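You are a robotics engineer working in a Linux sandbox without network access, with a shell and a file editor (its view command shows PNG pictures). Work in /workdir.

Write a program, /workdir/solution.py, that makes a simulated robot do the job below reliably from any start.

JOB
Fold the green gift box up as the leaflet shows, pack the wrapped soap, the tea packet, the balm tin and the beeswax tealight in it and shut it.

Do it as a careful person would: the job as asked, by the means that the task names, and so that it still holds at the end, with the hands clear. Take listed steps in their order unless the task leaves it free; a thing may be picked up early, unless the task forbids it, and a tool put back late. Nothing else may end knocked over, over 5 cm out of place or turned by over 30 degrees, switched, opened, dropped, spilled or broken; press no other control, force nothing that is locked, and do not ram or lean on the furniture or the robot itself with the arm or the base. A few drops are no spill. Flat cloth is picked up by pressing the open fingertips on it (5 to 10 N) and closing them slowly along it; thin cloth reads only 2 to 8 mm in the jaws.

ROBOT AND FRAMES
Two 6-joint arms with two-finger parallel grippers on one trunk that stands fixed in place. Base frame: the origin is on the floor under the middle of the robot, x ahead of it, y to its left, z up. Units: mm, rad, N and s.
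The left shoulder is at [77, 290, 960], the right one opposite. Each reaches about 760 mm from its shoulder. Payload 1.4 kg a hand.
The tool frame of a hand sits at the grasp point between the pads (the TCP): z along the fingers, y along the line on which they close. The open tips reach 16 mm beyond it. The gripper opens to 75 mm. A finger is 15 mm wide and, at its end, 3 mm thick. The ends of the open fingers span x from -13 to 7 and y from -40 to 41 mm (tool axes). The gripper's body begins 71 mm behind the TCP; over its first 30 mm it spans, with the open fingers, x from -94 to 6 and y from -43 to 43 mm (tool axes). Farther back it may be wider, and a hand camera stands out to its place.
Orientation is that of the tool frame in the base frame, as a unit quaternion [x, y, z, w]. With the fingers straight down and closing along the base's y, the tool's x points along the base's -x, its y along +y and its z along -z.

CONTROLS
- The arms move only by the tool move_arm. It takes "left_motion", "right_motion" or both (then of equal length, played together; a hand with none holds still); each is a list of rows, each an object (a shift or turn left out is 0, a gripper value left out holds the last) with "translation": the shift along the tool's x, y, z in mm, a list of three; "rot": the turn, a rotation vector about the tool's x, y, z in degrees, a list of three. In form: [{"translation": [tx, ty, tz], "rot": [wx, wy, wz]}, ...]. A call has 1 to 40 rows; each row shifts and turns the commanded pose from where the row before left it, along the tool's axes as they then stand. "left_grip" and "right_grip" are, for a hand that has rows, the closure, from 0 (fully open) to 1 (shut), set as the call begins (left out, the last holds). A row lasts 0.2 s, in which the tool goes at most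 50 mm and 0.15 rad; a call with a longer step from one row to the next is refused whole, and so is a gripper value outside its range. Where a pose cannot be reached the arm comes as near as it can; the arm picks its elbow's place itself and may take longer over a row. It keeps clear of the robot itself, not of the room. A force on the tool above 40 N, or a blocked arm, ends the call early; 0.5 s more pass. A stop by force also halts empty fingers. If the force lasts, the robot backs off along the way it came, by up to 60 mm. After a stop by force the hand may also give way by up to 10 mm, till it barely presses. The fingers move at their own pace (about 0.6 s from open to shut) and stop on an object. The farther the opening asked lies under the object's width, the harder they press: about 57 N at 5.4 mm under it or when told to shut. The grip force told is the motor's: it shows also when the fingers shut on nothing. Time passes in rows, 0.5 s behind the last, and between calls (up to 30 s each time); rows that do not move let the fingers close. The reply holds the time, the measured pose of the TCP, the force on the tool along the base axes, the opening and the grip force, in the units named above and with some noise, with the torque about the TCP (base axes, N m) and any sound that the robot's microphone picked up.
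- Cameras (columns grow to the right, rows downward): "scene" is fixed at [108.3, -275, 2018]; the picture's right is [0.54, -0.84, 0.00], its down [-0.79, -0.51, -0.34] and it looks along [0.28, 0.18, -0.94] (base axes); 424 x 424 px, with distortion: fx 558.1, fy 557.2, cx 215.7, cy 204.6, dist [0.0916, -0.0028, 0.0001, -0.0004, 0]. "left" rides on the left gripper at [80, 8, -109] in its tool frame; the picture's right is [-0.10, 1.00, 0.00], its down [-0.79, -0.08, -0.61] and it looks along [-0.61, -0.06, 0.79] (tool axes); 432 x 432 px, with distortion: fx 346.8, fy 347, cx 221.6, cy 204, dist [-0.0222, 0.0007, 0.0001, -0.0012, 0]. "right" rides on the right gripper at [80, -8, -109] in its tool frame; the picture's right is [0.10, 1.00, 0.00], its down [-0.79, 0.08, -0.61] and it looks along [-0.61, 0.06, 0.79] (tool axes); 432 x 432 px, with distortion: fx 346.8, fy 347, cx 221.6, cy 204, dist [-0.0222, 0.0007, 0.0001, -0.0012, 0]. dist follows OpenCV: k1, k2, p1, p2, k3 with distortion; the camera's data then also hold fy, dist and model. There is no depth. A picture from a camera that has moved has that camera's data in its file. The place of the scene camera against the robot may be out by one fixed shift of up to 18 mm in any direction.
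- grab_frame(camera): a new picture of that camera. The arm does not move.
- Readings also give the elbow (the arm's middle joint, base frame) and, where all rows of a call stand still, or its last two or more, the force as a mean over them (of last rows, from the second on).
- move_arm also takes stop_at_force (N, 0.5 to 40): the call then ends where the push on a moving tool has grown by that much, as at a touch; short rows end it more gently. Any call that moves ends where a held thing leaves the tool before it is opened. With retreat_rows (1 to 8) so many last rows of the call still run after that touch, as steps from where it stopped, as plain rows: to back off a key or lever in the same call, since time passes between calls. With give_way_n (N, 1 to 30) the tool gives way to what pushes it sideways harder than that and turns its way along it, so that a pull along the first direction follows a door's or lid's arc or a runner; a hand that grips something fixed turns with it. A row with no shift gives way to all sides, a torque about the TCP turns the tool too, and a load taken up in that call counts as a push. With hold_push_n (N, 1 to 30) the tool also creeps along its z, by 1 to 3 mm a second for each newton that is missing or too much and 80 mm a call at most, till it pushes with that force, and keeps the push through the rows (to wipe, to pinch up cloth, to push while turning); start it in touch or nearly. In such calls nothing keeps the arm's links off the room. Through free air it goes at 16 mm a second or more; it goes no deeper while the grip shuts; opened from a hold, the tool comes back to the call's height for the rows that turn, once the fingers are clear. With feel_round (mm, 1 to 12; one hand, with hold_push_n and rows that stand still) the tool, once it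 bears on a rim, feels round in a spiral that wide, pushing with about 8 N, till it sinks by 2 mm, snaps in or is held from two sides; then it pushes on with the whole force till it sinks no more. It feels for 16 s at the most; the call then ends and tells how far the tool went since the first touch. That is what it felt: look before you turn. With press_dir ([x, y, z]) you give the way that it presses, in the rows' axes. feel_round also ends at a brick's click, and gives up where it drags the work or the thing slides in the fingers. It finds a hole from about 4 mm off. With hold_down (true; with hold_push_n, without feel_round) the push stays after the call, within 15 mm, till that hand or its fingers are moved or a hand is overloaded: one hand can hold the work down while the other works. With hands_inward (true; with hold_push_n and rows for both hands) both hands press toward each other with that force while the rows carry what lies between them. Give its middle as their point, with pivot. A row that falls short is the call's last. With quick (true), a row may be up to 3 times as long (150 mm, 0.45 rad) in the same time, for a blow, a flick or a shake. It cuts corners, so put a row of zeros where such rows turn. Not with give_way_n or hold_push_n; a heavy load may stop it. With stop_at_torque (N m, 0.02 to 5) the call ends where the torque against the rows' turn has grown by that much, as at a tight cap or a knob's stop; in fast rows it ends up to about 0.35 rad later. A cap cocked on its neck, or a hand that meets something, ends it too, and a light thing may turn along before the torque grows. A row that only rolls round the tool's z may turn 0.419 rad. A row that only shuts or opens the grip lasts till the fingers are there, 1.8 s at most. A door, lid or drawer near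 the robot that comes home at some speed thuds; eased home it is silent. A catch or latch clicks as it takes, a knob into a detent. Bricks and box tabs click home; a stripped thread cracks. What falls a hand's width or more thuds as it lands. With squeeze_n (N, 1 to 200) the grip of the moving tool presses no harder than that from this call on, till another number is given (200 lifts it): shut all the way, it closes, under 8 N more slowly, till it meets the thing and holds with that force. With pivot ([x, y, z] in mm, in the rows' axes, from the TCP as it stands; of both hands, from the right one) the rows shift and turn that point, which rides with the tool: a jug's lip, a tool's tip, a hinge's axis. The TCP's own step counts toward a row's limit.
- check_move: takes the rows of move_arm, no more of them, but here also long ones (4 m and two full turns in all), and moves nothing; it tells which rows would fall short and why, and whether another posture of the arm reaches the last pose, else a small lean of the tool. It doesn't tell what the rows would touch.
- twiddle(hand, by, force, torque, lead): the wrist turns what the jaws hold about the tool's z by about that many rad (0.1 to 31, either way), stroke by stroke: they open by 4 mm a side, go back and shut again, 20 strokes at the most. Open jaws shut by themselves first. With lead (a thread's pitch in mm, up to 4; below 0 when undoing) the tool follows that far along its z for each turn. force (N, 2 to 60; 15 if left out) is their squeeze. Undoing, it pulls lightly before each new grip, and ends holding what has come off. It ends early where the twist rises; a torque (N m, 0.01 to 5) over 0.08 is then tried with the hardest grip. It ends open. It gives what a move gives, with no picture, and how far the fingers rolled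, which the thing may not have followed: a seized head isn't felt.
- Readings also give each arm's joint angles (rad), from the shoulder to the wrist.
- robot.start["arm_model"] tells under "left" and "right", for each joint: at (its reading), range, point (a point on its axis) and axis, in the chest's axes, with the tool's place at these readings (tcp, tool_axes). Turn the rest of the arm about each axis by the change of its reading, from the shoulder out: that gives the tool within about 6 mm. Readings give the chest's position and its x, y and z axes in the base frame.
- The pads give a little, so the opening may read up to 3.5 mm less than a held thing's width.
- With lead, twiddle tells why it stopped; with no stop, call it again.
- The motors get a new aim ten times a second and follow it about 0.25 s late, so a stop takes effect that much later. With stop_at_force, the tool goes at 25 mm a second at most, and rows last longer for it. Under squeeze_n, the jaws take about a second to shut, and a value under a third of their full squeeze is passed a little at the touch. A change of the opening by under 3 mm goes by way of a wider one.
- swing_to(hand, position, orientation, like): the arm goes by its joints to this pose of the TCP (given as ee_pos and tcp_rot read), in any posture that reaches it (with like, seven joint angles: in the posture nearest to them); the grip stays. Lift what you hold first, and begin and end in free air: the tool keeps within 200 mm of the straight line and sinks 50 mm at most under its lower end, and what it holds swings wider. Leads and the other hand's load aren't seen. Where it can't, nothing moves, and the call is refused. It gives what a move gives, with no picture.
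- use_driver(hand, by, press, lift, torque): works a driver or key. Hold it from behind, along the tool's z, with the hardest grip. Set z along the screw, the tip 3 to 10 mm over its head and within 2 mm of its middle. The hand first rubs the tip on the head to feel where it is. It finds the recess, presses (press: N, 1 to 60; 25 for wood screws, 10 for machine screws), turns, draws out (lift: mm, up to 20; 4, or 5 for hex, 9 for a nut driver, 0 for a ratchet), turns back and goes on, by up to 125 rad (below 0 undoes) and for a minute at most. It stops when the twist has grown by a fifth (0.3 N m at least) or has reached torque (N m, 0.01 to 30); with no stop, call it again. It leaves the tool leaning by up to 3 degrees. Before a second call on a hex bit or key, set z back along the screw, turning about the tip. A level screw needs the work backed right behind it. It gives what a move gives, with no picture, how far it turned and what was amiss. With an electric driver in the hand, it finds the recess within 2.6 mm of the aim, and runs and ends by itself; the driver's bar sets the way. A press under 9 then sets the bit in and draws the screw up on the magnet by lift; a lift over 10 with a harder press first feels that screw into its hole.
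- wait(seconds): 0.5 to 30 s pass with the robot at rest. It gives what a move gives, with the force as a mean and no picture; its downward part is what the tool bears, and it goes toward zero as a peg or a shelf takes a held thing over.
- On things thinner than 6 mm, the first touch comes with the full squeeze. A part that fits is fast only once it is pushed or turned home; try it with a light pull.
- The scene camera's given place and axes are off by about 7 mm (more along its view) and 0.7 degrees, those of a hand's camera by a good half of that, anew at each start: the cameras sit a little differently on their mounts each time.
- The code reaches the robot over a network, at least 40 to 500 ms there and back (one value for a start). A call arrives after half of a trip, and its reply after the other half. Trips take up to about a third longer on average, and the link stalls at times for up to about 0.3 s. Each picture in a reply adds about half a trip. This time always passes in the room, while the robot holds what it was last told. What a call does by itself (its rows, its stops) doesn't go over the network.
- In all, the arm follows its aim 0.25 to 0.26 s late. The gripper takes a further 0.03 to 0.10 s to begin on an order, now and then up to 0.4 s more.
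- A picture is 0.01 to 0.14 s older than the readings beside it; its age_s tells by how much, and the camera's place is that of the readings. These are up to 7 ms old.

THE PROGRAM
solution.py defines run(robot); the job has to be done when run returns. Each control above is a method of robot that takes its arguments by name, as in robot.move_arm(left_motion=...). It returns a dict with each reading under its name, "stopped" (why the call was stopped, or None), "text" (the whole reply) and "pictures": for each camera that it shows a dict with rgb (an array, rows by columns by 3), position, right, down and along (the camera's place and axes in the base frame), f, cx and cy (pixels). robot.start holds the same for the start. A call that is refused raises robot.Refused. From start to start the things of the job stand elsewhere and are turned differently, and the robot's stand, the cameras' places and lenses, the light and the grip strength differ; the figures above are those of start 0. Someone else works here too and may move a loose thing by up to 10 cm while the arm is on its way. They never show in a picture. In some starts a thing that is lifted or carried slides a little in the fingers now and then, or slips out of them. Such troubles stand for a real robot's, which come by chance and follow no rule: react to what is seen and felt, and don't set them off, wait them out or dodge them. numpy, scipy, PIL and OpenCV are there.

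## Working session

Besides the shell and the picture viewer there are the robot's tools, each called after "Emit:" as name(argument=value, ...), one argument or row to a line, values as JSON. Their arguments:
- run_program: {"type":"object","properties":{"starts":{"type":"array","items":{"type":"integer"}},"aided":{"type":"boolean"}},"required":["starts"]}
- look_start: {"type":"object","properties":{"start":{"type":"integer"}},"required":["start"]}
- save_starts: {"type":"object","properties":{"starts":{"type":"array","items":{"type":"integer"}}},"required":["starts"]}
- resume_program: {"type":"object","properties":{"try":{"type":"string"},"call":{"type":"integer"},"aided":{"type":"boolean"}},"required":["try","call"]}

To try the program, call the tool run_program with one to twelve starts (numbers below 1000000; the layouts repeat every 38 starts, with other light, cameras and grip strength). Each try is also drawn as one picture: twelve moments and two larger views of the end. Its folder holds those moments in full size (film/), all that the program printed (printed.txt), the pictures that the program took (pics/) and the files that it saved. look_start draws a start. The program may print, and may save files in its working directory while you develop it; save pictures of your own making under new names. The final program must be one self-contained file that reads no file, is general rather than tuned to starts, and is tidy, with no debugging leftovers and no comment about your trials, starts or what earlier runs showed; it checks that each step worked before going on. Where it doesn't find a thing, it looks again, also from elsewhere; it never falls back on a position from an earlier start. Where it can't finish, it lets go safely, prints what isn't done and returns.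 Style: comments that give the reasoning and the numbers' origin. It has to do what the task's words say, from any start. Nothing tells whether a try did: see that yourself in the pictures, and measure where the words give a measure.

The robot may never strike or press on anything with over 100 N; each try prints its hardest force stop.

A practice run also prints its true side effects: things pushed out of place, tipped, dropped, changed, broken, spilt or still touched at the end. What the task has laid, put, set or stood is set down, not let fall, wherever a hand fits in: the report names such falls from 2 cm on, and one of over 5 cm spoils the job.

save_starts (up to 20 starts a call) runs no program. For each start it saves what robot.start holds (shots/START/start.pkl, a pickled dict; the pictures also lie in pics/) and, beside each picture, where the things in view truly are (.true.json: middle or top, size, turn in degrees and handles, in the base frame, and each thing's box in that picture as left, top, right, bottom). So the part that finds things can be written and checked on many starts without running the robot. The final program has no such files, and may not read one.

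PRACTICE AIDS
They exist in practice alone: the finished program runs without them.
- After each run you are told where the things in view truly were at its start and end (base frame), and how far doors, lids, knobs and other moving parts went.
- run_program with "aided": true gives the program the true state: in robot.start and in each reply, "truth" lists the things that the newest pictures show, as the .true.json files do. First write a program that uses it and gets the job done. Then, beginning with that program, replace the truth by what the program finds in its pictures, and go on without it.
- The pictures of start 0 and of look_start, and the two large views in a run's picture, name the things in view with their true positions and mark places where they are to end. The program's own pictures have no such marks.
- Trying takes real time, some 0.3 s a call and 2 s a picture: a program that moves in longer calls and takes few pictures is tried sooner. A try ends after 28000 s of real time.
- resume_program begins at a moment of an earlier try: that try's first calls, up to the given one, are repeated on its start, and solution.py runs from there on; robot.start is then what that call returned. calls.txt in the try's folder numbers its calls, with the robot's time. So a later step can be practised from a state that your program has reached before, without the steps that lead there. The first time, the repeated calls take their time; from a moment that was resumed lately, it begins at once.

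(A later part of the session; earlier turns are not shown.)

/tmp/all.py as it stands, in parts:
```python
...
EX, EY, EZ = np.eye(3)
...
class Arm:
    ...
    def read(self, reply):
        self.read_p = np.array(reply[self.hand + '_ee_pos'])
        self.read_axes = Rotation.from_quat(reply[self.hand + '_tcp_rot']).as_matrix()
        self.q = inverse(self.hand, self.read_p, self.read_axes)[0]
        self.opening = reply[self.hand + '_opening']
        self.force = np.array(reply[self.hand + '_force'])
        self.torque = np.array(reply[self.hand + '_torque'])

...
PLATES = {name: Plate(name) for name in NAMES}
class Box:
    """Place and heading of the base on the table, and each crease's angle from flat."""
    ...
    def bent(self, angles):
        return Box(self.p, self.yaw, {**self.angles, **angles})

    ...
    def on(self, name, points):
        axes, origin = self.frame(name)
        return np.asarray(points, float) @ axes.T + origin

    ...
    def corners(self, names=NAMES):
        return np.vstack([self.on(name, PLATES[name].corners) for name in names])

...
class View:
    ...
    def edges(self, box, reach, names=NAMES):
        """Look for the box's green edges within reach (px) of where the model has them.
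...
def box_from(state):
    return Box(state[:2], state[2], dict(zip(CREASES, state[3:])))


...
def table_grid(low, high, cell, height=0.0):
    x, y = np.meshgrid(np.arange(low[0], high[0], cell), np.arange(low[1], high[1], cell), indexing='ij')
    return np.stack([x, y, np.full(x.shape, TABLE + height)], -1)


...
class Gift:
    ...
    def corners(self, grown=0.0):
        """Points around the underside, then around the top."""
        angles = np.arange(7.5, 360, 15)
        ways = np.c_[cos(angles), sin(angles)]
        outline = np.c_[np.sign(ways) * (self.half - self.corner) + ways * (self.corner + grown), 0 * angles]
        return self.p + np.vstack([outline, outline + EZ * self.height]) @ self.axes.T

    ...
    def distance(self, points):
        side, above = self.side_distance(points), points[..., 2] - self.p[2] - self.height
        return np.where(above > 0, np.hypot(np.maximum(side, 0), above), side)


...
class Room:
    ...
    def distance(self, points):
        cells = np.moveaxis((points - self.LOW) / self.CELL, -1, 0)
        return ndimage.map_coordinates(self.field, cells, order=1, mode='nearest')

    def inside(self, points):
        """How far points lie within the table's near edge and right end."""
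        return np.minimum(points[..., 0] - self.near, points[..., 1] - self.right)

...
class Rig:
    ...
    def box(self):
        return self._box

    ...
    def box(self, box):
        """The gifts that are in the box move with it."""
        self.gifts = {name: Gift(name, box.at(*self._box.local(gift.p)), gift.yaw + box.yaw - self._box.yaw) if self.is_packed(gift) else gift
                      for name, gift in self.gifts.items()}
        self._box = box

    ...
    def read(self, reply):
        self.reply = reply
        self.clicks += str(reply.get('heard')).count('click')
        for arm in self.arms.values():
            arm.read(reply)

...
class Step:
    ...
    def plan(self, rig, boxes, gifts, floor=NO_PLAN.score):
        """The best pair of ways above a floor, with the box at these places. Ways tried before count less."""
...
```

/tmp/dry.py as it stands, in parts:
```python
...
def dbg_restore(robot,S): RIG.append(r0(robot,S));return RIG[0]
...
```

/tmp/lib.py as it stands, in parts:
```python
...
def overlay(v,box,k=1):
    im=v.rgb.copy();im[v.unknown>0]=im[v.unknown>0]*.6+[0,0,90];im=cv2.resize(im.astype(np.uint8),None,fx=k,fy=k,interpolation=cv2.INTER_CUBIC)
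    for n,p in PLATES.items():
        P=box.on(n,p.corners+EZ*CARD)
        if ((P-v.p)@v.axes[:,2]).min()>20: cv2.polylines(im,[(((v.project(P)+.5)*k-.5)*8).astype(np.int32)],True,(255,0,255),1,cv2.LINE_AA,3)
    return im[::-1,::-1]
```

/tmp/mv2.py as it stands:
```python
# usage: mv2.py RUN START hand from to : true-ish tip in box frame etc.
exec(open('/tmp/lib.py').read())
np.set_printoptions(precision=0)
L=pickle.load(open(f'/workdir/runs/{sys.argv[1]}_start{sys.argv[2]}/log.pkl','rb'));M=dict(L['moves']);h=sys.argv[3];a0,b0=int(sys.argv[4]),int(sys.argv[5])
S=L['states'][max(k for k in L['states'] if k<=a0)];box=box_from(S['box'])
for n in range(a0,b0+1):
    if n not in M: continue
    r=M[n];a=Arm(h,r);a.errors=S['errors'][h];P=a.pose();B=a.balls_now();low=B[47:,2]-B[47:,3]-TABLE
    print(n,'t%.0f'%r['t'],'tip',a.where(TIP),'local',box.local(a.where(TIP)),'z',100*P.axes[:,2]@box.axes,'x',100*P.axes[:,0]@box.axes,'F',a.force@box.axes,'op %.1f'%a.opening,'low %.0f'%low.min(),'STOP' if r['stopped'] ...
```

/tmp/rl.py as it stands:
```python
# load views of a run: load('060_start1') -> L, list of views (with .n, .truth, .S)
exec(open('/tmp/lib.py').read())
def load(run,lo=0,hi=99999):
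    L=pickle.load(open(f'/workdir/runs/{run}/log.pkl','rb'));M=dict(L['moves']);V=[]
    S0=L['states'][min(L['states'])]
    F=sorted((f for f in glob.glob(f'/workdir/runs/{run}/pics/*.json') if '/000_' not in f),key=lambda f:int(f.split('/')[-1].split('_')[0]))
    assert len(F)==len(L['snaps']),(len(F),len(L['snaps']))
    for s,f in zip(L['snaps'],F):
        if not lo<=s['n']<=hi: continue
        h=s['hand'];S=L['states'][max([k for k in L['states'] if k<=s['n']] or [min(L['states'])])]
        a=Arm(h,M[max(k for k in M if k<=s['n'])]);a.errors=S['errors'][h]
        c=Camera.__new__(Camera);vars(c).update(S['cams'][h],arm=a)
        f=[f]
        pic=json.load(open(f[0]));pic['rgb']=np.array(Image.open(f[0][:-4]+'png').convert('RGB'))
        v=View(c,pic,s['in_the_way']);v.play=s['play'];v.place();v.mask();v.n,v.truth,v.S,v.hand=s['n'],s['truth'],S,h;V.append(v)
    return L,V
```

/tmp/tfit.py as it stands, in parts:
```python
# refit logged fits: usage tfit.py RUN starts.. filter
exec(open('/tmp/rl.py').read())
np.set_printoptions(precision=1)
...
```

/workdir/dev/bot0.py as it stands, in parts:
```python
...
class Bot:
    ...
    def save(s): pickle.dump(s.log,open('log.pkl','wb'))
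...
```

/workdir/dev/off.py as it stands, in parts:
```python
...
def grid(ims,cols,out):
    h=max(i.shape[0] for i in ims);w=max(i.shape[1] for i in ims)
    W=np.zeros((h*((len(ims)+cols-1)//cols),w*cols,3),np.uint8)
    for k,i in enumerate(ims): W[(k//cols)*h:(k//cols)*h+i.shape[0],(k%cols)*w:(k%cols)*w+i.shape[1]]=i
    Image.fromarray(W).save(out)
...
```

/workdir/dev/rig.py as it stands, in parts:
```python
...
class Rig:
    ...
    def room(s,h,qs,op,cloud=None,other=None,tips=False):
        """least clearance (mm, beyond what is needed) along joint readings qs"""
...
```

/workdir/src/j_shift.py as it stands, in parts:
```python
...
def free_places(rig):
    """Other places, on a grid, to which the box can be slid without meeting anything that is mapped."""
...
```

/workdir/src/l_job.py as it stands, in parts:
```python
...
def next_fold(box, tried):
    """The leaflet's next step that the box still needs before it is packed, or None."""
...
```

View /workdir/runs/064_start63/film.png

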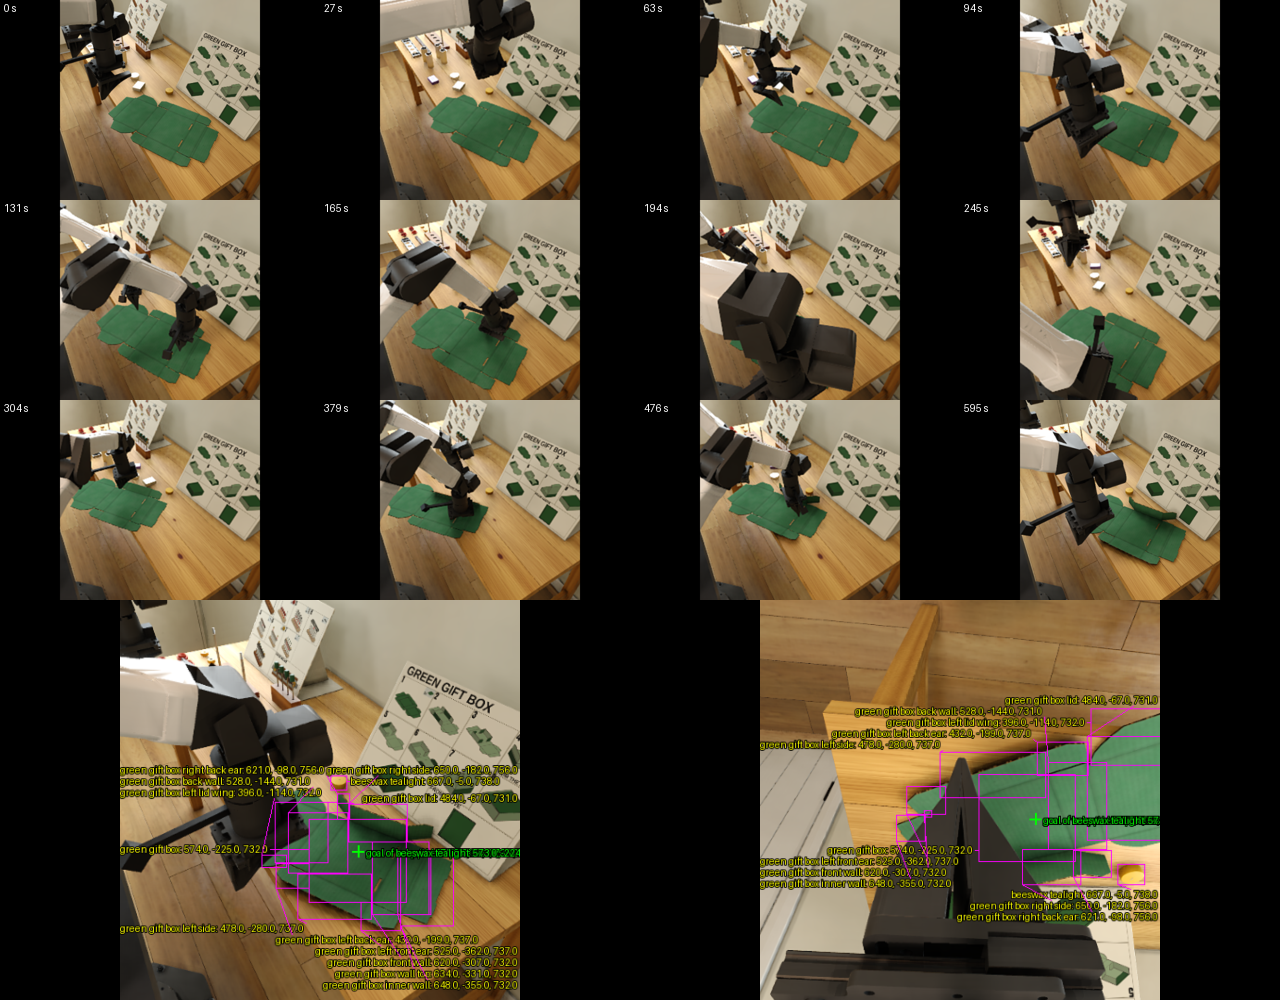

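```bash
cd /workdir; cat /tmp/lib.py; cat /tmp/dry.py; awk '$1>=240 && $1<=262' runs/064_start63/lines.txt | cut -c1-200; python3 /tmp/mv2.py 064 63 right 107 115
```

```text
import os;os.environ['OMP_NUM_THREADS']='1'
import sys,glob,json,pickle,time
from PIL import Image
for f in sorted(glob.glob('/workdir/src/[a-y]_*.py')): exec(compile(open(f).read(),f,'exec'))
np.set_printoptions(precision=2,suppress=True,linewidth=200)
def grid(ims,cols,out='/tmp/m.png'):
    h=max(i.shape[0] for i in ims);w=max(i.shape[1] for i in ims)
    W=np.zeros((h*((len(ims)+cols-1)//cols),w*cols,3),np.uint8)
    for k,i in enumerate(ims): W[(k//cols)*h:(k//cols)*h+i.shape[0],(k%cols)*w:(k%cols)*w+i.shape[1]]=i
    Image.fromarray(W).save(out)
def oldviews(run,start=None):
    L=pickle.load(open(f'/workdir/runs/{run}/log.pkl','rb'))
    st=dict(L[0]['r'],pictures=L[0]['pics']) if start is None else pickle.load(open(f'/workdir/shots/{start}/start.pkl','rb'))
    A={h:Arm(h,st) for h in HANDS};V=[];C={h:Camera(A[h],st['pictures'][h]) for h in HANDS}
    for l in L[1:]:
        if 'left_ee_pos' in l['r']:
            for h in HANDS: A[h].read(l['r']);A[h].command=l['qc'][h]
        h=l['tag'][5:]
        if h in HANDS: v=View(C[h],l['pics'][h],A[OTHER[h]].balls_now());v.n=l['n'];v.truth={t['name']:t for t in l['r'].get('truth',[])};V.append(v)
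    return A,V
def overlay(v,box,k=1):
    im=v.rgb.copy();im[v.unknown>0]=im[v.unknown>0]*.6+[0,0,90];im=cv2.resize(im.astype(np.uint8),None,fx=k,fy=k,interpolation=cv2.INTER_CUBIC)
    for n,p in PLATES.items():
        P=box.on(n,p.corners+EZ*CARD)
        if ((P-v.p)@v.axes[:,2]).min()>20: cv2.polylines(im,[(((v.project(P)+.5)*k-.5)*8).astype(np.int32)],True,(255,0,255),1,cv2.LINE_AA,3)
    return im[::-1,::-1]
# dry run with a perfect robot and perfect sight.  usage: dry.py run[:call] | start N (get_bearings only)
import os;os.environ['OMP_NUM_THREADS']='1'
import sys,glob,pickle,time,json
os.chdir('/tmp')
exec(compile(open('/workdir/solution.py').read(),'solution.py','exec'))
arg=sys.argv[1]
d=pickle.load(open('/workdir/shots/19/start.pkl','rb'));d.update(truth=[],stopped=None,text='');RIG=[];PICS=d['pictures'];HELD={}
class Fake:
    start=d
    class Refused(Exception): pass
    def move_arm(s,**k):
        rig=RIG[0]
        for h in HANDS:
            if h+'_grip' in k:
                fr=sys._getframe(1);w=0
                while fr:
                    n=fr.f_code.co_qualname
                    if k.get('squeeze_n',200)<50 or k[h+'_grip']==1 and 'squeeze_n' in k: w=max(w,fr.f_locals['width']-1 if n=='carry_gift' else {'FoldEar.perform':2,'Tow.perform':8,'Lever.perform':30}.get(n,0))
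                    fr=fr.f_back
                d[h+'_opening']=max(75*(1-k[h+'_grip']),w)
            if h+'_motion' in k:
                p,R=forward(h,rig.arms[h].aim)[:2];d[h+'_ee_pos']=p.tolist();d[h+'_tcp_rot']=Rotation.from_matrix(R).as_quat().tolist()
                assert 0<len(k[h+'_motion'])<=40
                for r in k[h+'_motion']: assert np.linalg.norm(r['translation'])<=50 and np.linalg.norm(r['rot'])*DEG<=0.15
        LOG['rows']=LOG.get('rows',0)+max(len(k.get(h+'_motion',[])) for h in HANDS)
        return d
    def grab_frame(s,camera):
        a=RIG[0].arms[camera];c=RIG[0].cameras[camera];ax=a.read_axes@c.given[1];LOG['pics']=LOG.get('pics',0)+1
        return dict(text='',pictures={camera:dict(PICS[camera],position=a.read_p+a.read_axes@c.given[0],right=ax[:,0],down=ax[:,1],along=ax[:,2])})
    def swing_to(s,**k): return d
i0=Rig.__init__;r0=dbg_restore
def init(s,r): i0(s,r);RIG.append(s)
Rig.__init__=init
def dbg_restore(robot,S): RIG.append(r0(robot,S));return RIG[0]
def dbg_dump(): open(os.environ.get('OUT','/tmp/lines.txt'),'w').write('\n'.join(LOG['lines']))
if arg!='start':
    import base64,zlib
    run_,_,call=arg.partition(':');St=pickle.load(open(f'/workdir/runs/{run_}/log.pkl','rb'))['states'];S=St[int(call) if call else min(St)]
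    RESUME=base64.b64encode(zlib.compress(pickle.dumps(S)));MAX_STEPS=int(sys.argv[2]) if len(sys.argv)>2 else 99
    def measure_box(views,guess,unsure): return guess,np.zeros(20),0.9
    def confirm_box(rig,hand): rig.snap(hand)
    def dbg_box(*a): pass
    def note_gift(rig,name,views,middle=None,reach=0): return rig.gifts[name]
    def confirm_gift(rig,hand,gift): trace_gift(rig.snap(hand),gift,rig.box);return gift
    def settle_together(*a): pass
    e0=Overfold.raise_edge
    Overfold.raise_edge=lambda *a:e0(*a) or True
    s0=RollIn.squeeze
    RollIn.squeeze=lambda *a:s0(*a) or True
    MOST_TRIES=3;rest_angle=lambda a:0.62*(a-13)
else:
    def search_box(*a): return Box([396,-121],9),80000
    f0=fit_boxes
    def fit_boxes(g,reaches,*a,**k): f0(g,reaches[:1],*a,**k);[setattr(x,'errors',np.zeros(18)) for x in RIG[0].arms.values()];return [(g[0][0],None,.9)]
    def seek_gift(*a): pass
run(Fake());print('rows',LOG.get('rows'),'pics',LOG.get('pics'))
240   rock 28 op 74.2 pin [-11.7   1.5  -3.3] | side- 10
244 box 0.86 [495. -53.] 30 side- 11 | off [-8.  6.] 0 back ear+=-37
244   state 242 cpu 32
244 plan Overfold side- -40 (None, None, None)
244 best place [ 555. -200.] 30 -14 value -15 of 132 2
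244 shift ((14.0), 'left', ((45, 225, 3.0), 53), ((-45, -95, 3.0), 2)) to [ 555. -200.  730.] 29.99999999999999
246   confirm 0.84 [-0.3 -0.2  0. ] -0.2 103
248   drag 0.34 [-6.1 -0.9] [-1.2  1.6]
249   drag 0.69 [-3.6  4.8] [-1.4  0.1]
250   drag 1.00 [-2.1  7.4] [-1.7  0.7]
251   drag 1.00 [-3.   7.4] [-2.6  0.4]
252   drag 1.00 [-2.7  7.2] [-2.5  0.2]
253   drag 1.00 [-2.6  7. ] [-2.4  0.1]
257 box 0.83 [ 566. -219.] 30  | off [-8.  6.] 0 
257 plan Overfold side- -25 ('right', (35, -1, 0, -10), ((0, 50, 3.0), 349))
257 best place [555.  50.] -30 -4 value -27 of 131 1
257 plan Overfold side- -25 ('right', (35, -1, 0, -10), ((0, 50, 3.0), 349))
257 best place [555.  50.] -30 -4 value -47 of 131 1
257 plan Overfold side- -25 ('right', (35, -1, 0, -10), ((0, 50, 3.0), 349))
257 say Trouble: there is no room for the hands at the side-
260 box 0.82 [ 566. -219.] 30  | off [-8.  6.] -0 
260   state 258 cpu 40
260 plan Overfold side- -23 ('right', (35, -1, 0, -10), ((0, 50, 3.0), 349))
260 best place [555.  50.] -30 -4 value -67 of 131 1
260 plan Overfold side- -23 ('right', (35, -1, 0, -10), ((0, 50, 3.0), 349))
260 best place [555.  50.] -30 -4 value -87 of 131 1
260 plan Overfold side- -23 ('right', (35, -1, 0, -10), ((0, 50, 3.0), 349))
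260 best place [555.  50.] -30 -4 value -107 of 131 1
260 plan Overfold side- -23 ('right', (35, -1, 0, -10), ((0, 50, 3.0), 349))
260 say Trouble: there is no room for the hands at the side-
107 t222 tip [ 243. -521.  988.] local [-299. -154.  258.] z [   7.   -5. -100.] x [-89.  44.  -9.] F [ 0. -1. -0.] op 0.0 low 275 
108 t229 tip [547. 120. 789.] local [265. 277.  59.] z [ 64.  11. -76.] x [-75. -12. -65.] F [-4. -1.  1.] op 68.3 low 192 
110 t230 tip [541. 115. 760.] local [257. 276.  30.] z [ 62.  10. -78.] x [-77. -13. -63.] F [1. 0. 2.] op 68.3 low 165 
111 t231 tip [543. 115. 754.] local [259. 276.  24.] z [ 63.  10. -77.] x [-76. -13. -64.] F [-9. -3.  1.] op 68.3 low 158 
112 t232 tip [548. 121. 763.] local [267. 278.  33.] z [ 65.  11. -76.] x [-74. -13. -66.] F [-7. -2.  1.] op 68.3 low 166 
113 t233 tip [542. 117. 753.] local [259. 278.  23.] z [ 62.  11. -77.] x [-76. -13. -63.] F [ 1. -0.  0.] op 68.3 low 158 
114 t234 tip [538. 114. 749.] local [254. 277.  19.] z [ 61.  11. -78.] x [-77. -14. -62.] F [ 7.  2. -3.] op 68.3 low 155 
115 t235 tip [533. 111. 741.] local [248. 276.  11.] z [ 59.  11. -80.] x [-78. -14. -60.] F [-2. -1.  1.] op 68.3 low 149 
```

```bash
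cd /workdir; cat > /tmp/st.py <<'EOF'
# rig at a logged state: rig=at('064_start63',242)
import os;os.environ['OMP_NUM_THREADS']='1'
import sys,glob,pickle,time,json
from PIL import Image
for f in sorted(glob.glob('/workdir/src/[a-z]_*.py')): exec(compile(open(f).read(),f,'exec'))
print=plain_print
def at(run,call=None):
    St=pickle.load(open(f'/workdir/runs/{run}/log.pkl','rb'))['states']
    d=pickle.load(open('/workdir/shots/19/start.pkl','rb'))
    class R: start=d
    return dbg_restore(R,St[max(k for k in St if k<=call) if call else min(St)])
def draw(rig,boxes=(),out='/tmp/m.png',pts=()):
    G=table_grid((150,-620),(850,620),2)
    D=rig.room.distance(G.reshape(-1,3)+EZ*8).reshape(G.shape[:2]);I=rig.room.inside(G)
    im=np.full(G.shape[:2]+(3,),230,np.uint8);im[I<0]=150;im[D<3]=(60,60,60)
    for b,c in zip((rig.box,*boxes),[(0,140,0),(0,0,255),(255,0,0),(255,0,255)]):
        for n,p in PLATES.items(): cv2.polylines(im,[((b.on(n,p.corners)[:,:2]-(150,-620))/2)[:,::-1].astype(np.int32)],True,c,1)
    for g in rig.gifts.values(): cv2.fillConvexPoly(im,cv2.convexHull(((g.corners()[:,:2]-(150,-620))/2)[:,::-1].astype(np.int32)),(255,120,0))
    for p in pts: cv2.circle(im,[int((p[1]+620)/2),int((p[0]-150)/2)],2,(255,0,0),-1)
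    Image.fromarray(im[::-1,::-1]).save(out)
EOF
cat > /tmp/t1.py <<'EOF'
exec(open('/tmp/st.py').read())
rig=at('064_start63',242);print(rig.room.near,rig.room.right)
step=next_fold(rig.box,rig.tried);print(step.label,step.start)
step.footing=[]
R=[(step.plan(rig,[p],[]).score,p) for p in free_places(rig)+[rig.box]]
for s,p in sorted(R,key=lambda r:-r[0])[:25]+R[-1:]: print('%.0f'%s,p.p[:2],p.yaw,'%.0f'%rig.room.inside(p.at(-136,0,0)))
rig=at('064_start63',258)
draw(rig,[Box((555,50),-30,rig.box.angles)])
EOF
python3 /tmp/t1.py
```

```text
390.0 -486.0
('Overfold', 'side-') 10.870847900099328
5 [ 465. -100.] -30 -43
5 [ 435. -100.] -30 -73
4 [ 465. -100.] -15 -56
4 [525.  50.] 30 17
4 [495. -50.] -30 -13
4 [495.  50.] 30 -13
4 [ 495. -100.] -15 -26
4 [ 465. -200.] -30 -43
3 [ 435. -150.] -30 -73
3 [435.   0.] 30 -73
3 [435.  50.] 30 -73
3 [465.  50.] 30 -43
3 [435. -50.] -30 -73
3 [435.   0.] -30 -73
3 [465. -50.] -30 -43
3 [ 465. -200.] -15 -56
3 [ 525. -100.] -15 4
3 [ 435. -200.] -15 -86
3 [ 465. -100.] 30 -43
2 [465.   0.] 30 -43
2 [495.   0.] 30 -13
2 [465. -50.] 30 -43
2 [465.   0.] -30 -43
2 [495.   0.] -30 -13
2 [465.  50.] -30 -43
2 [494.6 -53.2] 30.2763605114361 -13
```

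View /tmp/m.png

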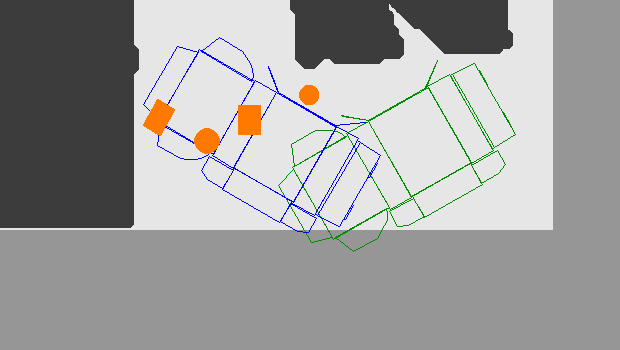

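```bash
cd /workdir; python3 /tmp/mv2.py 064 65 right 412 429; python3 /tmp/mv2.py 064 65 left 418 427;  for d in runs/06[34]_start*; do echo "$d: $(grep -E ' down [0-9]+ N' $d/lines.txt | sed -E 's/.*down ([0-9]+) N aim ([0-9]+) tip ([0-9]+).*top ([0-9]+) inner (-?[0-9]+).*/\1N:\2>\3(\4+\5)/' | tr '\n' ' ')"; done
```

```text
412 t898 tip [468.  36. 756.] local [ -1. -48.  26.] z [ 41.   1. -91.] x [-91.  -2. -41.] F [-6. -6.  7.] op 36.6 low 176 
413 t900 tip [469.  36. 756.] local [ -1. -48.  26.] z [ 41.   1. -91.] x [-91.  -1. -41.] F [-7. -5.  7.] op 36.6 low 176 
414 t901 tip [469.  36. 757.] local [ -1. -48.  27.] z [ 41.   1. -91.] x [-91.  -1. -41.] F [-1. -5.  0.] op 36.6 low 177 
415 t903 tip [468.  35. 757.] local [ -1. -48.  27.] z [ 41.   1. -91.] x [-91.  -1. -41.] F [ 0. -3.  0.] op 36.8 low 178 
416 t904 tip [463.  33. 757.] local [ -6. -49.  27.] z [ 38.   1. -92.] x [-92.  -2. -38.] F [ 1. -2.  1.] op 36.4 low 178 
417 t906 tip [451.  29. 756.] local [-19. -50.  26.] z [ 34.   1. -94.] x [-94.  -2. -34.] F [-0. -4.  1.] op 36.4 low 178 
418 t907 tip [449.  28. 756.] local [-22. -50.  26.] z [ 33.   1. -94.] x [-94.  -2. -33.] F [ 4. -1.  2.] op 36.4 low 178 
419 t908 tip [448.  28. 756.] local [-23. -50.  26.] z [ 32.   1. -95.] x [-95.  -2. -32.] F [ 3. -1.  2.] op 36.4 low 178 
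420 t910 tip [450.  28. 756.] local [-21. -50.  26.] z [ 33.   1. -94.] x [-94.  -3. -33.] F [3. 1. 4.] op 36.4 low 178 
421 t911 tip [448.  31. 755.] local [-22. -47.  25.] z [ 33.   2. -94.] x [-94.  -3. -33.] F [3. 0. 2.] op 50.5 low 178 
422 t914 tip [442.  41. 808.] local [-25. -36.  78.] z [ 35.   5. -93.] x [-94.  -1. -35.] F [  5.   3. -10.] op 52.5 low 230 
423 t915 tip [436.  35. 813.] local [-33. -39.  83.] z [ 33.   3. -94.] x [-94.  -1. -33.] F [ 1.  1. -6.] op 51.8 low 236 
424 t917 tip [432.  32. 822.] local [-37. -41.  92.] z [ 32.   3. -95.] x [-95.  -1. -32.] F [-0. -0. -2.] op 51.5 low 244 
425 t921 tip [449. -13. 935.] local [-34. -89. 205.] z [ 23.   9. -97.] x [  8. -99.  -8.] F [ 1.  1. -3.] op 14.7 low 257 
428 t931 tip [ 455. -162.  964.] local [ -73. -233.  234.] z [ 33.  87. -36.] x [35. 24. 91.] F [ 4. -4. -0.] op 13.5 low 212 
418 t907 tip [419. 178. 732.] local [ -6. 103.   2.] z [  9. -11. -99.] x [-86. -51.  -2.] F [ 2.  0. 16.] op 0.0 low 149 
419 t908 tip [419. 178. 732.] local [ -6. 103.   2.] z [  9. -11. -99.] x [-86. -51.  -2.] F [ 3. -0. 16.] op 0.0 low 149 
420 t910 tip [419. 178. 732.] local [ -6. 103.   2.] z [  9. -11. -99.] x [-86. -51.  -2.] F [ 3. -1. 15.] op 0.0 low 149 
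421 t911 tip [419. 178. 732.] local [ -6. 103.   2.] z [  9. -11. -99.] x [-86. -51.  -2.] F [ 2. -1. 16.] op 0.0 low 149 
422 t914 tip [419. 178. 733.] local [ -6. 102.   3.] z [  8. -11. -99.] x [-86. -51.  -1.] F [ 1. -0. 17.] op 0.0 low 150 
423 t915 tip [416. 173. 738.] local [-10.  99.   8.] z [  8. -13. -99.] x [-86. -51.   0.] F [ 3. -1.  1.] op 0.0 low 154 
424 t917 tip [413. 178. 809.] local [-11. 104.  79.] z [  8. -14. -99.] x [-86. -50.   0.] F [-1. -1. -3.] op 0.0 low 225 
425 t921 tip [435. 152. 935.] local [  2.  73. 205.] z [-29. -52. -80.] x [-92.  -8.  39.] F [-7.  0. -1.] op 0.0 low 257 
runs/063_start0: 
runs/063_start10: 
runs/063_start11: 6N:35>59(70+5) 8N:36>57(73+5) 10N:38>56(74+6) 13N:39>54(74+8) 16N:46>56(76+7) 18N:53>55(77+6) 18N:53>55(78+6) 18N:53>55(78+6) 18N:53>55(79+6) 18N:53>55(80+6) 18N:53>54(80+6) 18N:53>54(81+6) 3N:35>58(70+4) 6N:35>57(71+4) 8N:38>56(72+6) 10N:38>55(72+7) 13N:38>54(73+7) 16N:43>55(75+7) 18N:49>54(76+6) 18N:49>54(77+6) 18N:49>54(78+6) 18N:49>54(78+6) 18N:49>54(79+6) 18N:49>53(79+6) 6N:30>54(75+5) 8N:31>51(76+8) 8N:34>44(90+9) 10N:32>43(90+9) 13N:36>43(90+9) 16N:43>45(90+9) 18N:51>45(90+9) 18N:51>45(90+9) 18N:51>45(90+9) 18N:51>45(90+9) 18N:51>45(90+9) 18N:51>45(90+9) 3N:36>59(70+4) 6N:37>57(73+5) 8N:38>56(74+6) 10N:38>55(75+8) 13N:40>54(76+8) 16N:47>55(78+7) 18N:54>55(79+6) 18N:54>54(80+6) 18N:54>54(80+6) 18N:54>54(81+6) 18N:54>54(81+6) 18N:54>53(82+6) 
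runs/063_start12: 6N:34>58(68+5) 8N:35>57(70+6) 10N:38>56(72+8) 13N:38>55(73+9) 16N:38>54(75+9) 18N:38>53(77+9) 18N:38>52(79+9) 18N:38>48(88+6) 18N:36>48(88+6) 18N:36>48(88+6) 18N:36>48(88+6) 18N:36>48(88+6) 3N:31>49(88+10) 3N:27>37(99+21) 3N:20>26(99+36) 3N:13>12(99+47) 
runs/063_start13: 
runs/063_start14: 
runs/063_start15: 
runs/063_start2: 6N:35>59(68+6) 8N:36>57(69+6) 10N:38>56(71+8) 13N:38>55(72+9) 16N:38>54(74+10) 18N:38>52(75+10) 18N:38>52(77+10) 18N:38>51(79+10) 16N:38>45(89+5) 18N:33>44(89+5) 18N:32>43(89+5) 18N:31>43(89+5) 
runs/063_start4: 
runs/063_start6: 6N:34>60(71+5) 8N:37>58(73+6) 10N:38>55(74+8) 13N:38>53(75+10) 16N:38>51(77+10) 18N:40>49(87+8) 18N:40>49(87+8) 18N:40>49(87+8) 18N:40>48(87+8) 18N:40>48(87+8) 18N:40>48(87+8) 18N:40>48(87+8) 3N:36>58(73+6) 6N:35>56(75+8) 6N:38>47(91+8) 8N:34>44(91+10) 10N:32>43(90+13) 13N:31>42(89+16) 16N:31>39(88+21) 18N:35>39(87+25) 18N:35>39(88+24) 18N:35>39(89+24) 18N:35>39(90+23) 18N:35>39(91+22) 3N:36>59(68+12) 6N:36>57(69+14) 6N:38>48(83+16) 6N:36>44(86+19) 8N:32>43(86+21) 10N:31>40(86+25) 13N:30>37(85+31) 16N:36>37(86+34) 18N:41>37(88+31) 18N:41>37(90+28) 18N:41>37(92+27) 18N:41>37(93+26) 3N:37>57(66+18) 6N:34>53(68+22) 8N:35>49(74+22) 10N:36>46(74+26) 10N:34>26(99+32) 10N:26>13(99+44) 
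runs/063_start7: 3N:32>47(97+6) 3N:24>40(99+14) 3N:22>35(99+22) 3N:22>28(99+32) 3N:16>12(98+41) 
runs/063_start9: 3N:34>31(87+1) 3N:13>16(87+1) 3N:38>38(72+-0) 3N:15>18(72+-0) 3N:37>59(75+4) 6N:37>58(76+5) 8N:38>56(77+7) 8N:38>50(89+7) 10N:38>50(89+7) 13N:38>49(89+8) 16N:40>49(89+8) 18N:41>49(89+8) 18N:41>49(89+8) 18N:41>49(89+8) 18N:41>49(89+8) 18N:41>49(89+8) 
runs/064_start54: 3N:32>49(94+3) 3N:23>41(98+16) 3N:19>35(99+23) 3N:18>29(99+30) 3N:17>23(99+37) 3N:12>12(99+46) 
runs/064_start55: 3N:31>50(95+3) 3N:23>44(98+11) 3N:22>39(99+18) 3N:22>29(99+31) 3N:17>19(99+41) 
runs/064_start56: 3N:33>49(97+3) 3N:22>43(99+12) 3N:21>38(99+20) 3N:21>31(99+28) 3N:19>24(99+36) 3N:13>10(99+46) 
runs/064_start57: 3N:32>49(96+4) 3N:22>41(99+15) 3N:19>34(99+26) 3N:17>25(99+36) 3N:13>13(99+45) 
runs/064_start58: 3N:33>51(93+2) 3N:24>45(98+9) 3N:23>40(99+17) 3N:23>34(99+25) 3N:22>25(99+36) 3N:13>16(98+45) 
runs/064_start59: 3N:32>51(93+2) 3N:24>44(98+9) 3N:23>40(99+16) 3N:23>30(99+28) 3N:18>19(99+40) 3N:12>12(99+46) 
runs/064_start60: 3N:32>48(97+4) 3N:22>41(98+16) 3N:20>33(98+28) 3N:16>24(98+38) 3N:14>16(98+45) 3N:33>40(70+106) 3N:18>23(70+106) 3N:16>18(70+106) 
runs/064_start61: 3N:37>48(94+3) 3N:22>41(99+12) 3N:19>34(99+23) 3N:17>26(99+32) 3N:14>16(99+42) 
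runs/064_start62: 3N:35>50(93+3) 3N:23>45(97+9) 3N:23>40(97+18) 3N:23>34(99+24) 3N:22>26(99+33) 3N:14>13(99+46) 
runs/064_start63: 
runs/064_start64: 3N:34>50(93+4) 3N:23>40(99+17) 3N:19>30(99+30) 3N:13>19(99+42) 
runs/064_start65: 3N:35>53(92+5) 3N:26>43(98+13) 3N:24>38(99+19) 3N:23>33(99+25) 3N:22>25(99+34) 6N:22>25(99+34) 8N:32>26(99+35) 10N:42>26(99+35) 13N:51>26(99+35) 16N:60>25(99+36) 18N:66>25(99+36) 18N:66>25(99+36) 
```

```bash
cd /workdir; for d in runs/06[1-4]_start*; do echo "$d: $(awk '/plan /{f=($0~/Overfold top/)} f' $d/lines.txt | grep -E 'edge|push 65| box ' | sed -E 's/.*edge (\S+) lifted \[ *(\S+) +(\S+) *\] (\w).*front (\S+) top (\S+) inner (\S+).*/e\1[\2 \3]\4 \5+\6+\7/; s/.*push 65.*top (\S+)/p\1/; s/.* box .*top (\S+).*\|.*/=>\1;/' | tr '\n' ' ' | cut -c1-260)"; done
```

```text
runs/061_start13: 
runs/061_start5: 
runs/061_start7: 
runs/061_start8: 
runs/062_start1: e-3.6[53.2 13.5]T 5+4+4 e-3.6[28.4 46.]T 0+47+15 p57 =>92; 
runs/062_start3: e-3.6[53.8 16.9]T 5+5+4 e-3.6[33.4 45.1]T 1+40+15 p44 =>91; 
runs/062_start5: 350 box 0.77 [402. -95.] 1  | off [ 0. -5.] -0  e-4.2[53.9 18.1]T 5+4+4 e-4.2[36.2 45.3]T 5+33+15 p48 =>91; 
runs/062_start8: 305 box 0.89 [ 407. -138.] -1  | off [-8.  4.] 0  e-3.9[54.2 15.9]T 5+4+4 e-3.9[35.6 43.2]T 4+34+15 p44 =>89; 
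runs/063_start0: 
runs/063_start10: e-3.1[52.7 16.7]T 4+6+6 e-3.1[27.1 44.9]T -0+46+15 p52 =>85; 
runs/063_start11: e3.0[11.2 28.]F -0+0+-0 e-5.0[52.8 12.8]T 3+4+3 e-5.0[37. 35.3]T 8+12+11 p1 =>4; e-4.5[51.3 18.6]T 6+6+5 e-4.5[32.8 44.4]T 4+34+14 p54 =>90; 
runs/063_start12: e-3.4[52.7 19.3]T 6+7+6 e-3.4[24.6 48.2]T 1+52+15 p64 =>88; 
runs/063_start13: e-4.2[53.4 19.3]T 6+5+5 e-4.2[26. 47.8]T -0+51+15 p51 =>85; 
runs/063_start14: 284 box 0.89 [ 408. -158.] 15  | off [-10.  -0.] 0  287 box 0.88 [ 409. -157.] 16  | off [-9.  1.] 1  
runs/063_start15: e-3.4[53.3 17.8]T 6+5+4 e-3.4[29.6 48.2]T 2+45+15 p52 =>82; 
runs/063_start2: e-5.0[53.5 19.2]T 6+4+4 e-5.0[37.6 44.6]T 8+28+14 p35 =>85; 
runs/063_start4: 240 box 0.92 [464. -96.] 374  | off [ 4. -4.] -0  e-4.2[54.4 16.]T 5+4+4 e-4.2[-12.5 41.7]F -1+4+-2 e-5.0[53.1 16.4]T 2+10+4 e-5.0[25.4 48.2]T -0+52+14 p56 =>88; 
runs/063_start6: e-4.7[53.6 17.3]T 5+5+5 e-4.7[25.6 47.]T -0+49+15 p49 =>88; 
runs/063_start7: e-4.8[53.2 16.6]T 5+4+4 e-4.8[26.2 47.6]T -0+50+15 p55 =>91; 
runs/063_start9: e-2.9[51.5 13.7]T 5+4+4 e-2.9[38.7 43.5]T 11+18+14 p17 =>90; p75 =>93; 
runs/064_start54: e-3.7[53.5 16.7]T 6+5+5 e-3.7[30.2 44.5]T 0+47+15 p57 =>88; 
runs/064_start55: e-3.5[53.4 18.9]T 6+5+4 e-3.5[31.8 46.4]T 2+40+15 p52 =>84; 
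runs/064_start56: e-4.4[53.3 18.8]T 7+6+5 e-4.4[26.6 46.7]T -0+52+15 p54 =>90; 
runs/064_start57: e-4.7[54.1 16.9]T 5+5+4 e-4.7[33. 45.6]T 2+40+15 p58 =>89; 
runs/064_start58: e-3.7[53. 18.6]T 6+6+5 e-3.7[26.5 46.9]T -0+50+15 p53 =>87; 
runs/064_start59: e-4.2[52.7 18.6]T 6+6+5 e-4.2[26.6 46.4]T -0+51+15 p54 =>90; 
runs/064_start60: e-5.0[51.1 17.4]T 5+4+4 e-5.0[35.3 43.8]T 12+15+14 p1 =>1; e-4.6[53.5 18.9]T 6+5+4 e-4.6[40. 43.9]T 10+18+14 p16 =>89; 
runs/064_start61: e-5.0[51.9 20.1]T 6+4+4 e-5.0[30.3 44.7]T 9+29+14 p36 =>89; 
runs/064_start62: e-4.1[53. 16.4]T 6+5+5 e-4.1[28.4 45.5]T -0+48+15 p56 =>92; 
runs/064_start63: 
runs/064_start64: e-2.5[54. 15.9]T 5+5+4 e-2.5[32.7 44.3]T 1+41+15 p51 =>93; 
runs/064_start65: e-5.0[54.6 12.3]T 4+3+3 e-5.0[44.9 37.]T 9+14+13 p1 =>4; e-4.9[54. 12.2]T 3+4+4 e-4.9[43.5 36.4]T 9+14+13 p1 =>0; e-4.7[55.2 5.9]T 2+2+2 e-4.7[46.7 30.3]T 7+11+11 p9 =>93; 
```

```bash
cd /workdir; cat /tmp/tfit.py; cat > /tmp/t2.py <<'EOF'
exec(open('/tmp/rl.py').read())
L,V=load('064_start62',510,517)
f=[f for f in L['fits'] if f['n']==516][0];b=box_from(f['fit']);tr=b.bent({'flap':f['truth']['flap']['now']})
print([(v.n,v.hand,v.p) for v in V],b.angles['flap'],tr.angles['flap'],b.angles['lid'],b.angles['back'],f['truth']['lid']['now'],f['truth']['back']['now'])
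grid([overlay(v,x,1.5) for x in (b,tr) for v in V[-2:]],2)
for a in range(30,75,4):
    miss=np.concatenate([v.edges(b.bent({'flap':a}),3,['flap'])[1] for v in V[-2:]]);print(a,len(miss),np.isfinite(miss).sum(),'%.1f'%(np.nansum(1.6-(miss/3.5)**2)-.6*len(miss)))
EOF
python3 /tmp/t2.py
```

```text
# refit logged fits: usage tfit.py RUN starts.. filter
exec(open('/tmp/rl.py').read())
np.set_printoptions(precision=1)
def refit(run,keep):
    L=pickle.load(open(f'/workdir/runs/{run}/log.pkl','rb'));last=None
    for f in L['fits']:
        first=last is None or f['n']-last>3;last=f['n']
        if not first or not keep(f): continue
        _,V=load(run,f['n']-1,f['n'])
        for v in V: v.mask([Gift(n,*g) for n,g in v.S['gifts'].items()])
        b0=box_from(f['guess']);ex=f['expected'];t=time.time()
        box,sp,sh=measure_box(V,b0.bent(ex),{n:b0.angles[n] for n in ex});old=box_from(f['fit']);T=f['truth']
        tb=lambda n:T[n]['now']+(T['inner']['now'] if n=='top' else 0)
        bad=max([abs(box.bend(n)-tb(n)) for n in ex if n in T],default=0)
        print(run,f['n'],'%.2f>%.2f'%(f['share'],sh),' '.join('%s %.0f>%.0f|%.0f'%(n,old.bend(n),box.bend(n),tb(n)) for n in ex if n in T),'%.1fs'%(time.time()-t),'BAD' if bad>8 else '',flush=True)
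if __name__=='__main__':
    for s in sys.argv[2].split(','): refit(f'{sys.argv[1]}_start{s}',eval('lambda f:'+sys.argv[3]))
[(515, 'left', array([ 422.76,   75.27, 1098.5 ])), (516, 'right', array([ 405.71, -298.75,  981.89]))] 39.67405635033513 42.3 -0.25245037576189533 0.8799789355555006 0.1 -0.1
30 65 57 37.8
34 70 67 52.8
38 72 69 62.7
42 74 72 62.7
46 76 72 55.1
50 101 80 59.1
54 107 80 54.0
58 103 72 45.4
62 77 42 16.4
66 76 42 16.9
70 77 40 12.5
74 77 38 5.5
```

View /tmp/m.png

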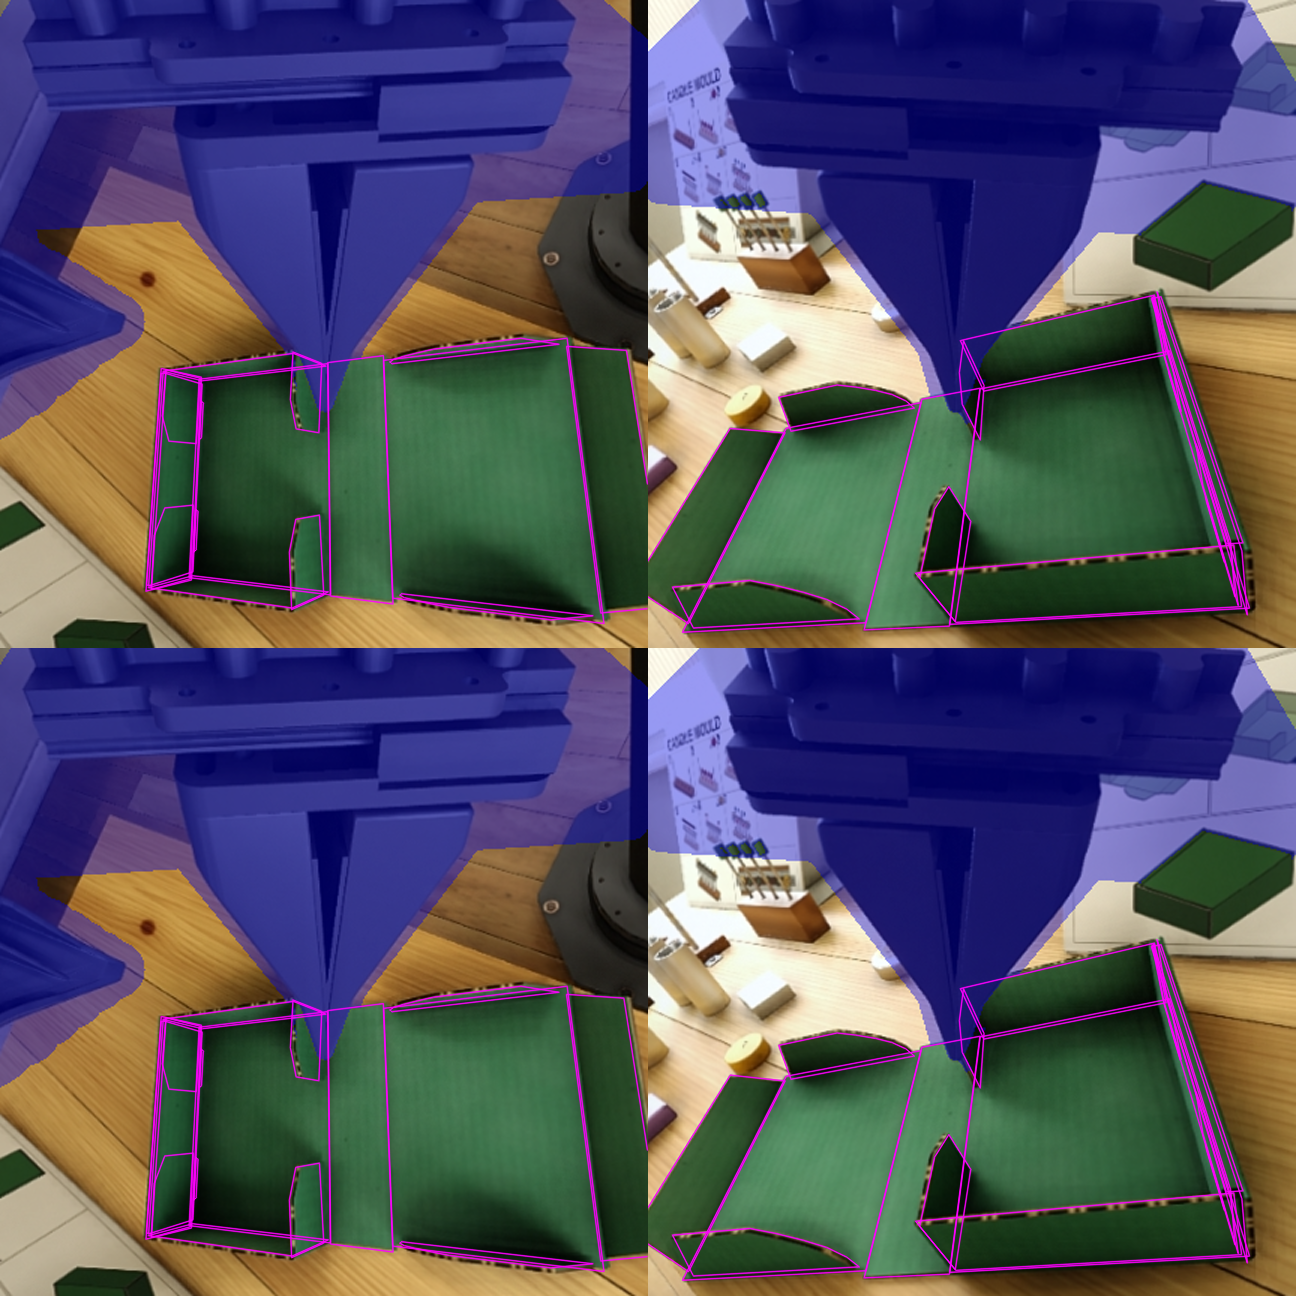

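```bash
cd /workdir; for d in runs/064_start*; do echo "$d: $(awk '/plan /{f=($0~/Overfold flap/)} f' $d/lines.txt | grep -E 'plan|edge|push| box ' | sed -E 's/.*plan Overfold flap (.*)/\n   \1/; s/.*edge.*/e/; s/.*push (\S+) (.*) \| flap (\S+)/p\1\2=\3/; s/.* box .*flap (\S+).*\|.*/=>\1;/' | tr '\n' ' ' | cut -c1-420)"; done; python3 /tmp/mv2.py 064 62 left 499 512
```

```text
runs/064_start54:     9 ('left', (-35, 1, -30, -3), ((-35, 130, 3.0), 83)) p65[ 1.6 -9.3  3.3]=80 p100[ 1.1 -6.   0.6]=110 p108[ 0.7 -2.9  0.2]=114 =>64; 
runs/064_start55:     9 ('left', (-35, 1, -30, -3), ((-35, 130, 3.0), 83)) p65[ 3.4  3.8 -1.8]=59 p100[ 3.  -7.2 -1.3]=115 p108[-1.9 -1.2 -2. ]=114 =>70; 
runs/064_start56:     13 ('left', (0, 1, 0, -10), ((0, 130, 3.0), 61)) p65[  5.9 -10.    5.2]=80 p100[  7.6 -13.8   5.2]=120 p108[-7.7  2.  -2.4]=108 =>69; 
runs/064_start57:     12 ('left', (0, 1, 15, -10), ((0, 130, 3.0), 56)) p65[  2.6 -10.8   5.5]=81 p100[  6.3 -23.5   7.5]=59 p108[-0.6 -0.8 -0.6]=59 =>45;     11 ('left', (35, -1, -15, -10), ((35, 130, 3.0), 6)) p65[  1.3 -14.    6.9]=88 p100[ -3.8 -22.3   7.4]=61 p112[ 0.2 -1.7  0.7]=61 =>46; 
runs/064_start58:     9 ('left', (-35, 1, -30, -3), ((-35, 130, 3.0), 83)) p65[-1.6 -2.2 -2.3]=65 p100[-1.7 -7.9 -0.6]=110 p108[-1.6 -1.9 -1.1]=109 =>64; 
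runs/064_start59:     12 ('left', (35, 1, 0, -10), ((35, 130, 3.0), 66)) p65[  0.5 -12.    3.2]=80 p100[ -0.6 -18.4   1.7]=125 p108[-2.4  2.7 -3.6]=102 =>70; 
runs/064_start60:     13 ('right', (0, -1, 0, -10), ((0, 130, 3.0), 87)) p65[-4.3 -2.9  2.8]=67 p100[-4.4 -6.9  2.2]=110 p108[ 1.6 -3.2  0.8]=112 =>63; 
runs/064_start61:     10 ('left', (0, 1, -15, -10), ((0, 130, 3.0), 66)) p65[ 2.6 -6.7  2.6]=76 p100[ 1.3 -6.9 -0.3]=115 p108[ 0.5  4.  -1.5]=104 =>70; 
runs/064_start62:     13 ('left', (0, 1, 0, -10), ((0, 130, 3.0), 61)) p65[ 5.1 -8.7  4.4]=77 p100[  9.  -22.7   7. ]=56 p108[-0.6 -1.3 -1.4]=56 =>40;     12 ('left', (0, 1, 0, -3), ((0, 130, 3.0), 191)) p65[  1.6 -16.3   4.4]=90 p100[  0.9 -21.7   8.5]=57 p112[-2.2  1.6 -3.1]=56 =>41;     12 ('left', (-35, 1, 0, -10), ((-35, 130, 3.0), 1)) p65[  3.  -15.9   2.7]=87 p100[  4.8 -16.8   5.1]=57 p116[ 0.3  0.1 -0.3]=57 =>41;     12 ('lef
runs/064_start63: 
runs/064_start64:     12 ('left', (0, 1, 0, -10), ((0, 130, 3.0), 66)) p65[ -0.1 -11.8   0.5]=79 p100[ -1.7 -13.8   0.8]=120 p108[-1.3  1.4 -3.2]=104 =>70; 
runs/064_start65: 
500 t1167 tip [403. 107. 788.] local [ -0. 303.  58.] z [ -1. -17. -99.] x [-100.   -1.    1.] F [-2.  2.  2.] op 0.2 low 203 
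501 t1169 tip [401. 108. 740.] local [ -2. 305.  10.] z [ -1. -15. -99.] x [-100.   -1.    1.] F [1. 0. 2.] op 0.2 low 156 
502 t1170 tip [405. 105. 740.] local [  0. 300.  10.] z [  0. -17. -98.] x [-100.    0.   -0.] F [ 1. -1.  2.] op 0.2 low 155 
503 t1172 tip [415.  94. 737.] local [  4. 286.   7.] z [  1. -16. -99.] x [-100.   -1.   -1.] F [-3.  4.  2.] op 0.2 low 153 
504 t1175 tip [430.  68. 765.] local [  4. 256.  35.] z [  2. -20. -98.] x [-100.   -1.   -2.] F [-2.  8.  1.] op 0.2 low 180 
505 t1177 tip [448.  44. 771.] local [  6. 226.  41.] z [  3. -22. -97.] x [-100.   -1.   -3.] F [-2.  7.  1.] op 0.2 low 186 
506 t1179 tip [452.  40. 770.] local [  9. 221.  40.] z [  4. -25. -97.] x [-100.   -0.   -4.] F [-0. -0.  2.] op 0.2 low 184 
507 t1180 tip [453.  31. 770.] local [  5. 213.  40.] z [  3. -24. -97.] x [-100.   -0.   -3.] F [-3.  6.  1.] op 0.2 low 184 
508 t1181 tip [444.  39. 768.] local [  1. 224.  38.] z [  1. -21. -98.] x [-100.   -0.   -1.] F [ 1. -5. -2.] op 0.2 low 182 
509 t1183 tip [437.  51. 764.] local [  0. 238.  34.] z [ -0. -17. -98.] x [-100.   -0.    0.] F [ 2. -4. -2.] op 0.2 low 179 
510 t1184 tip [436.  51. 762.] local [  0. 239.  32.] z [ -0. -18. -98.] x [-100.    1.    0.] F [ 3. -5. -2.] op 0.2 low 177 
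511 t1185 tip [437.  51. 762.] local [  1. 238.  32.] z [ -0. -18. -98.] x [-100.   -1.    0.] F [ 4. -4. -2.] op 0.2 low 178 
512 t1188 tip [404. 110. 795.] local [  2. 305.  65.] z [ -1. -18. -98.] x [-100.    0.    0.] F [ 1. -2. -1.] op 0.2 low 210 
```

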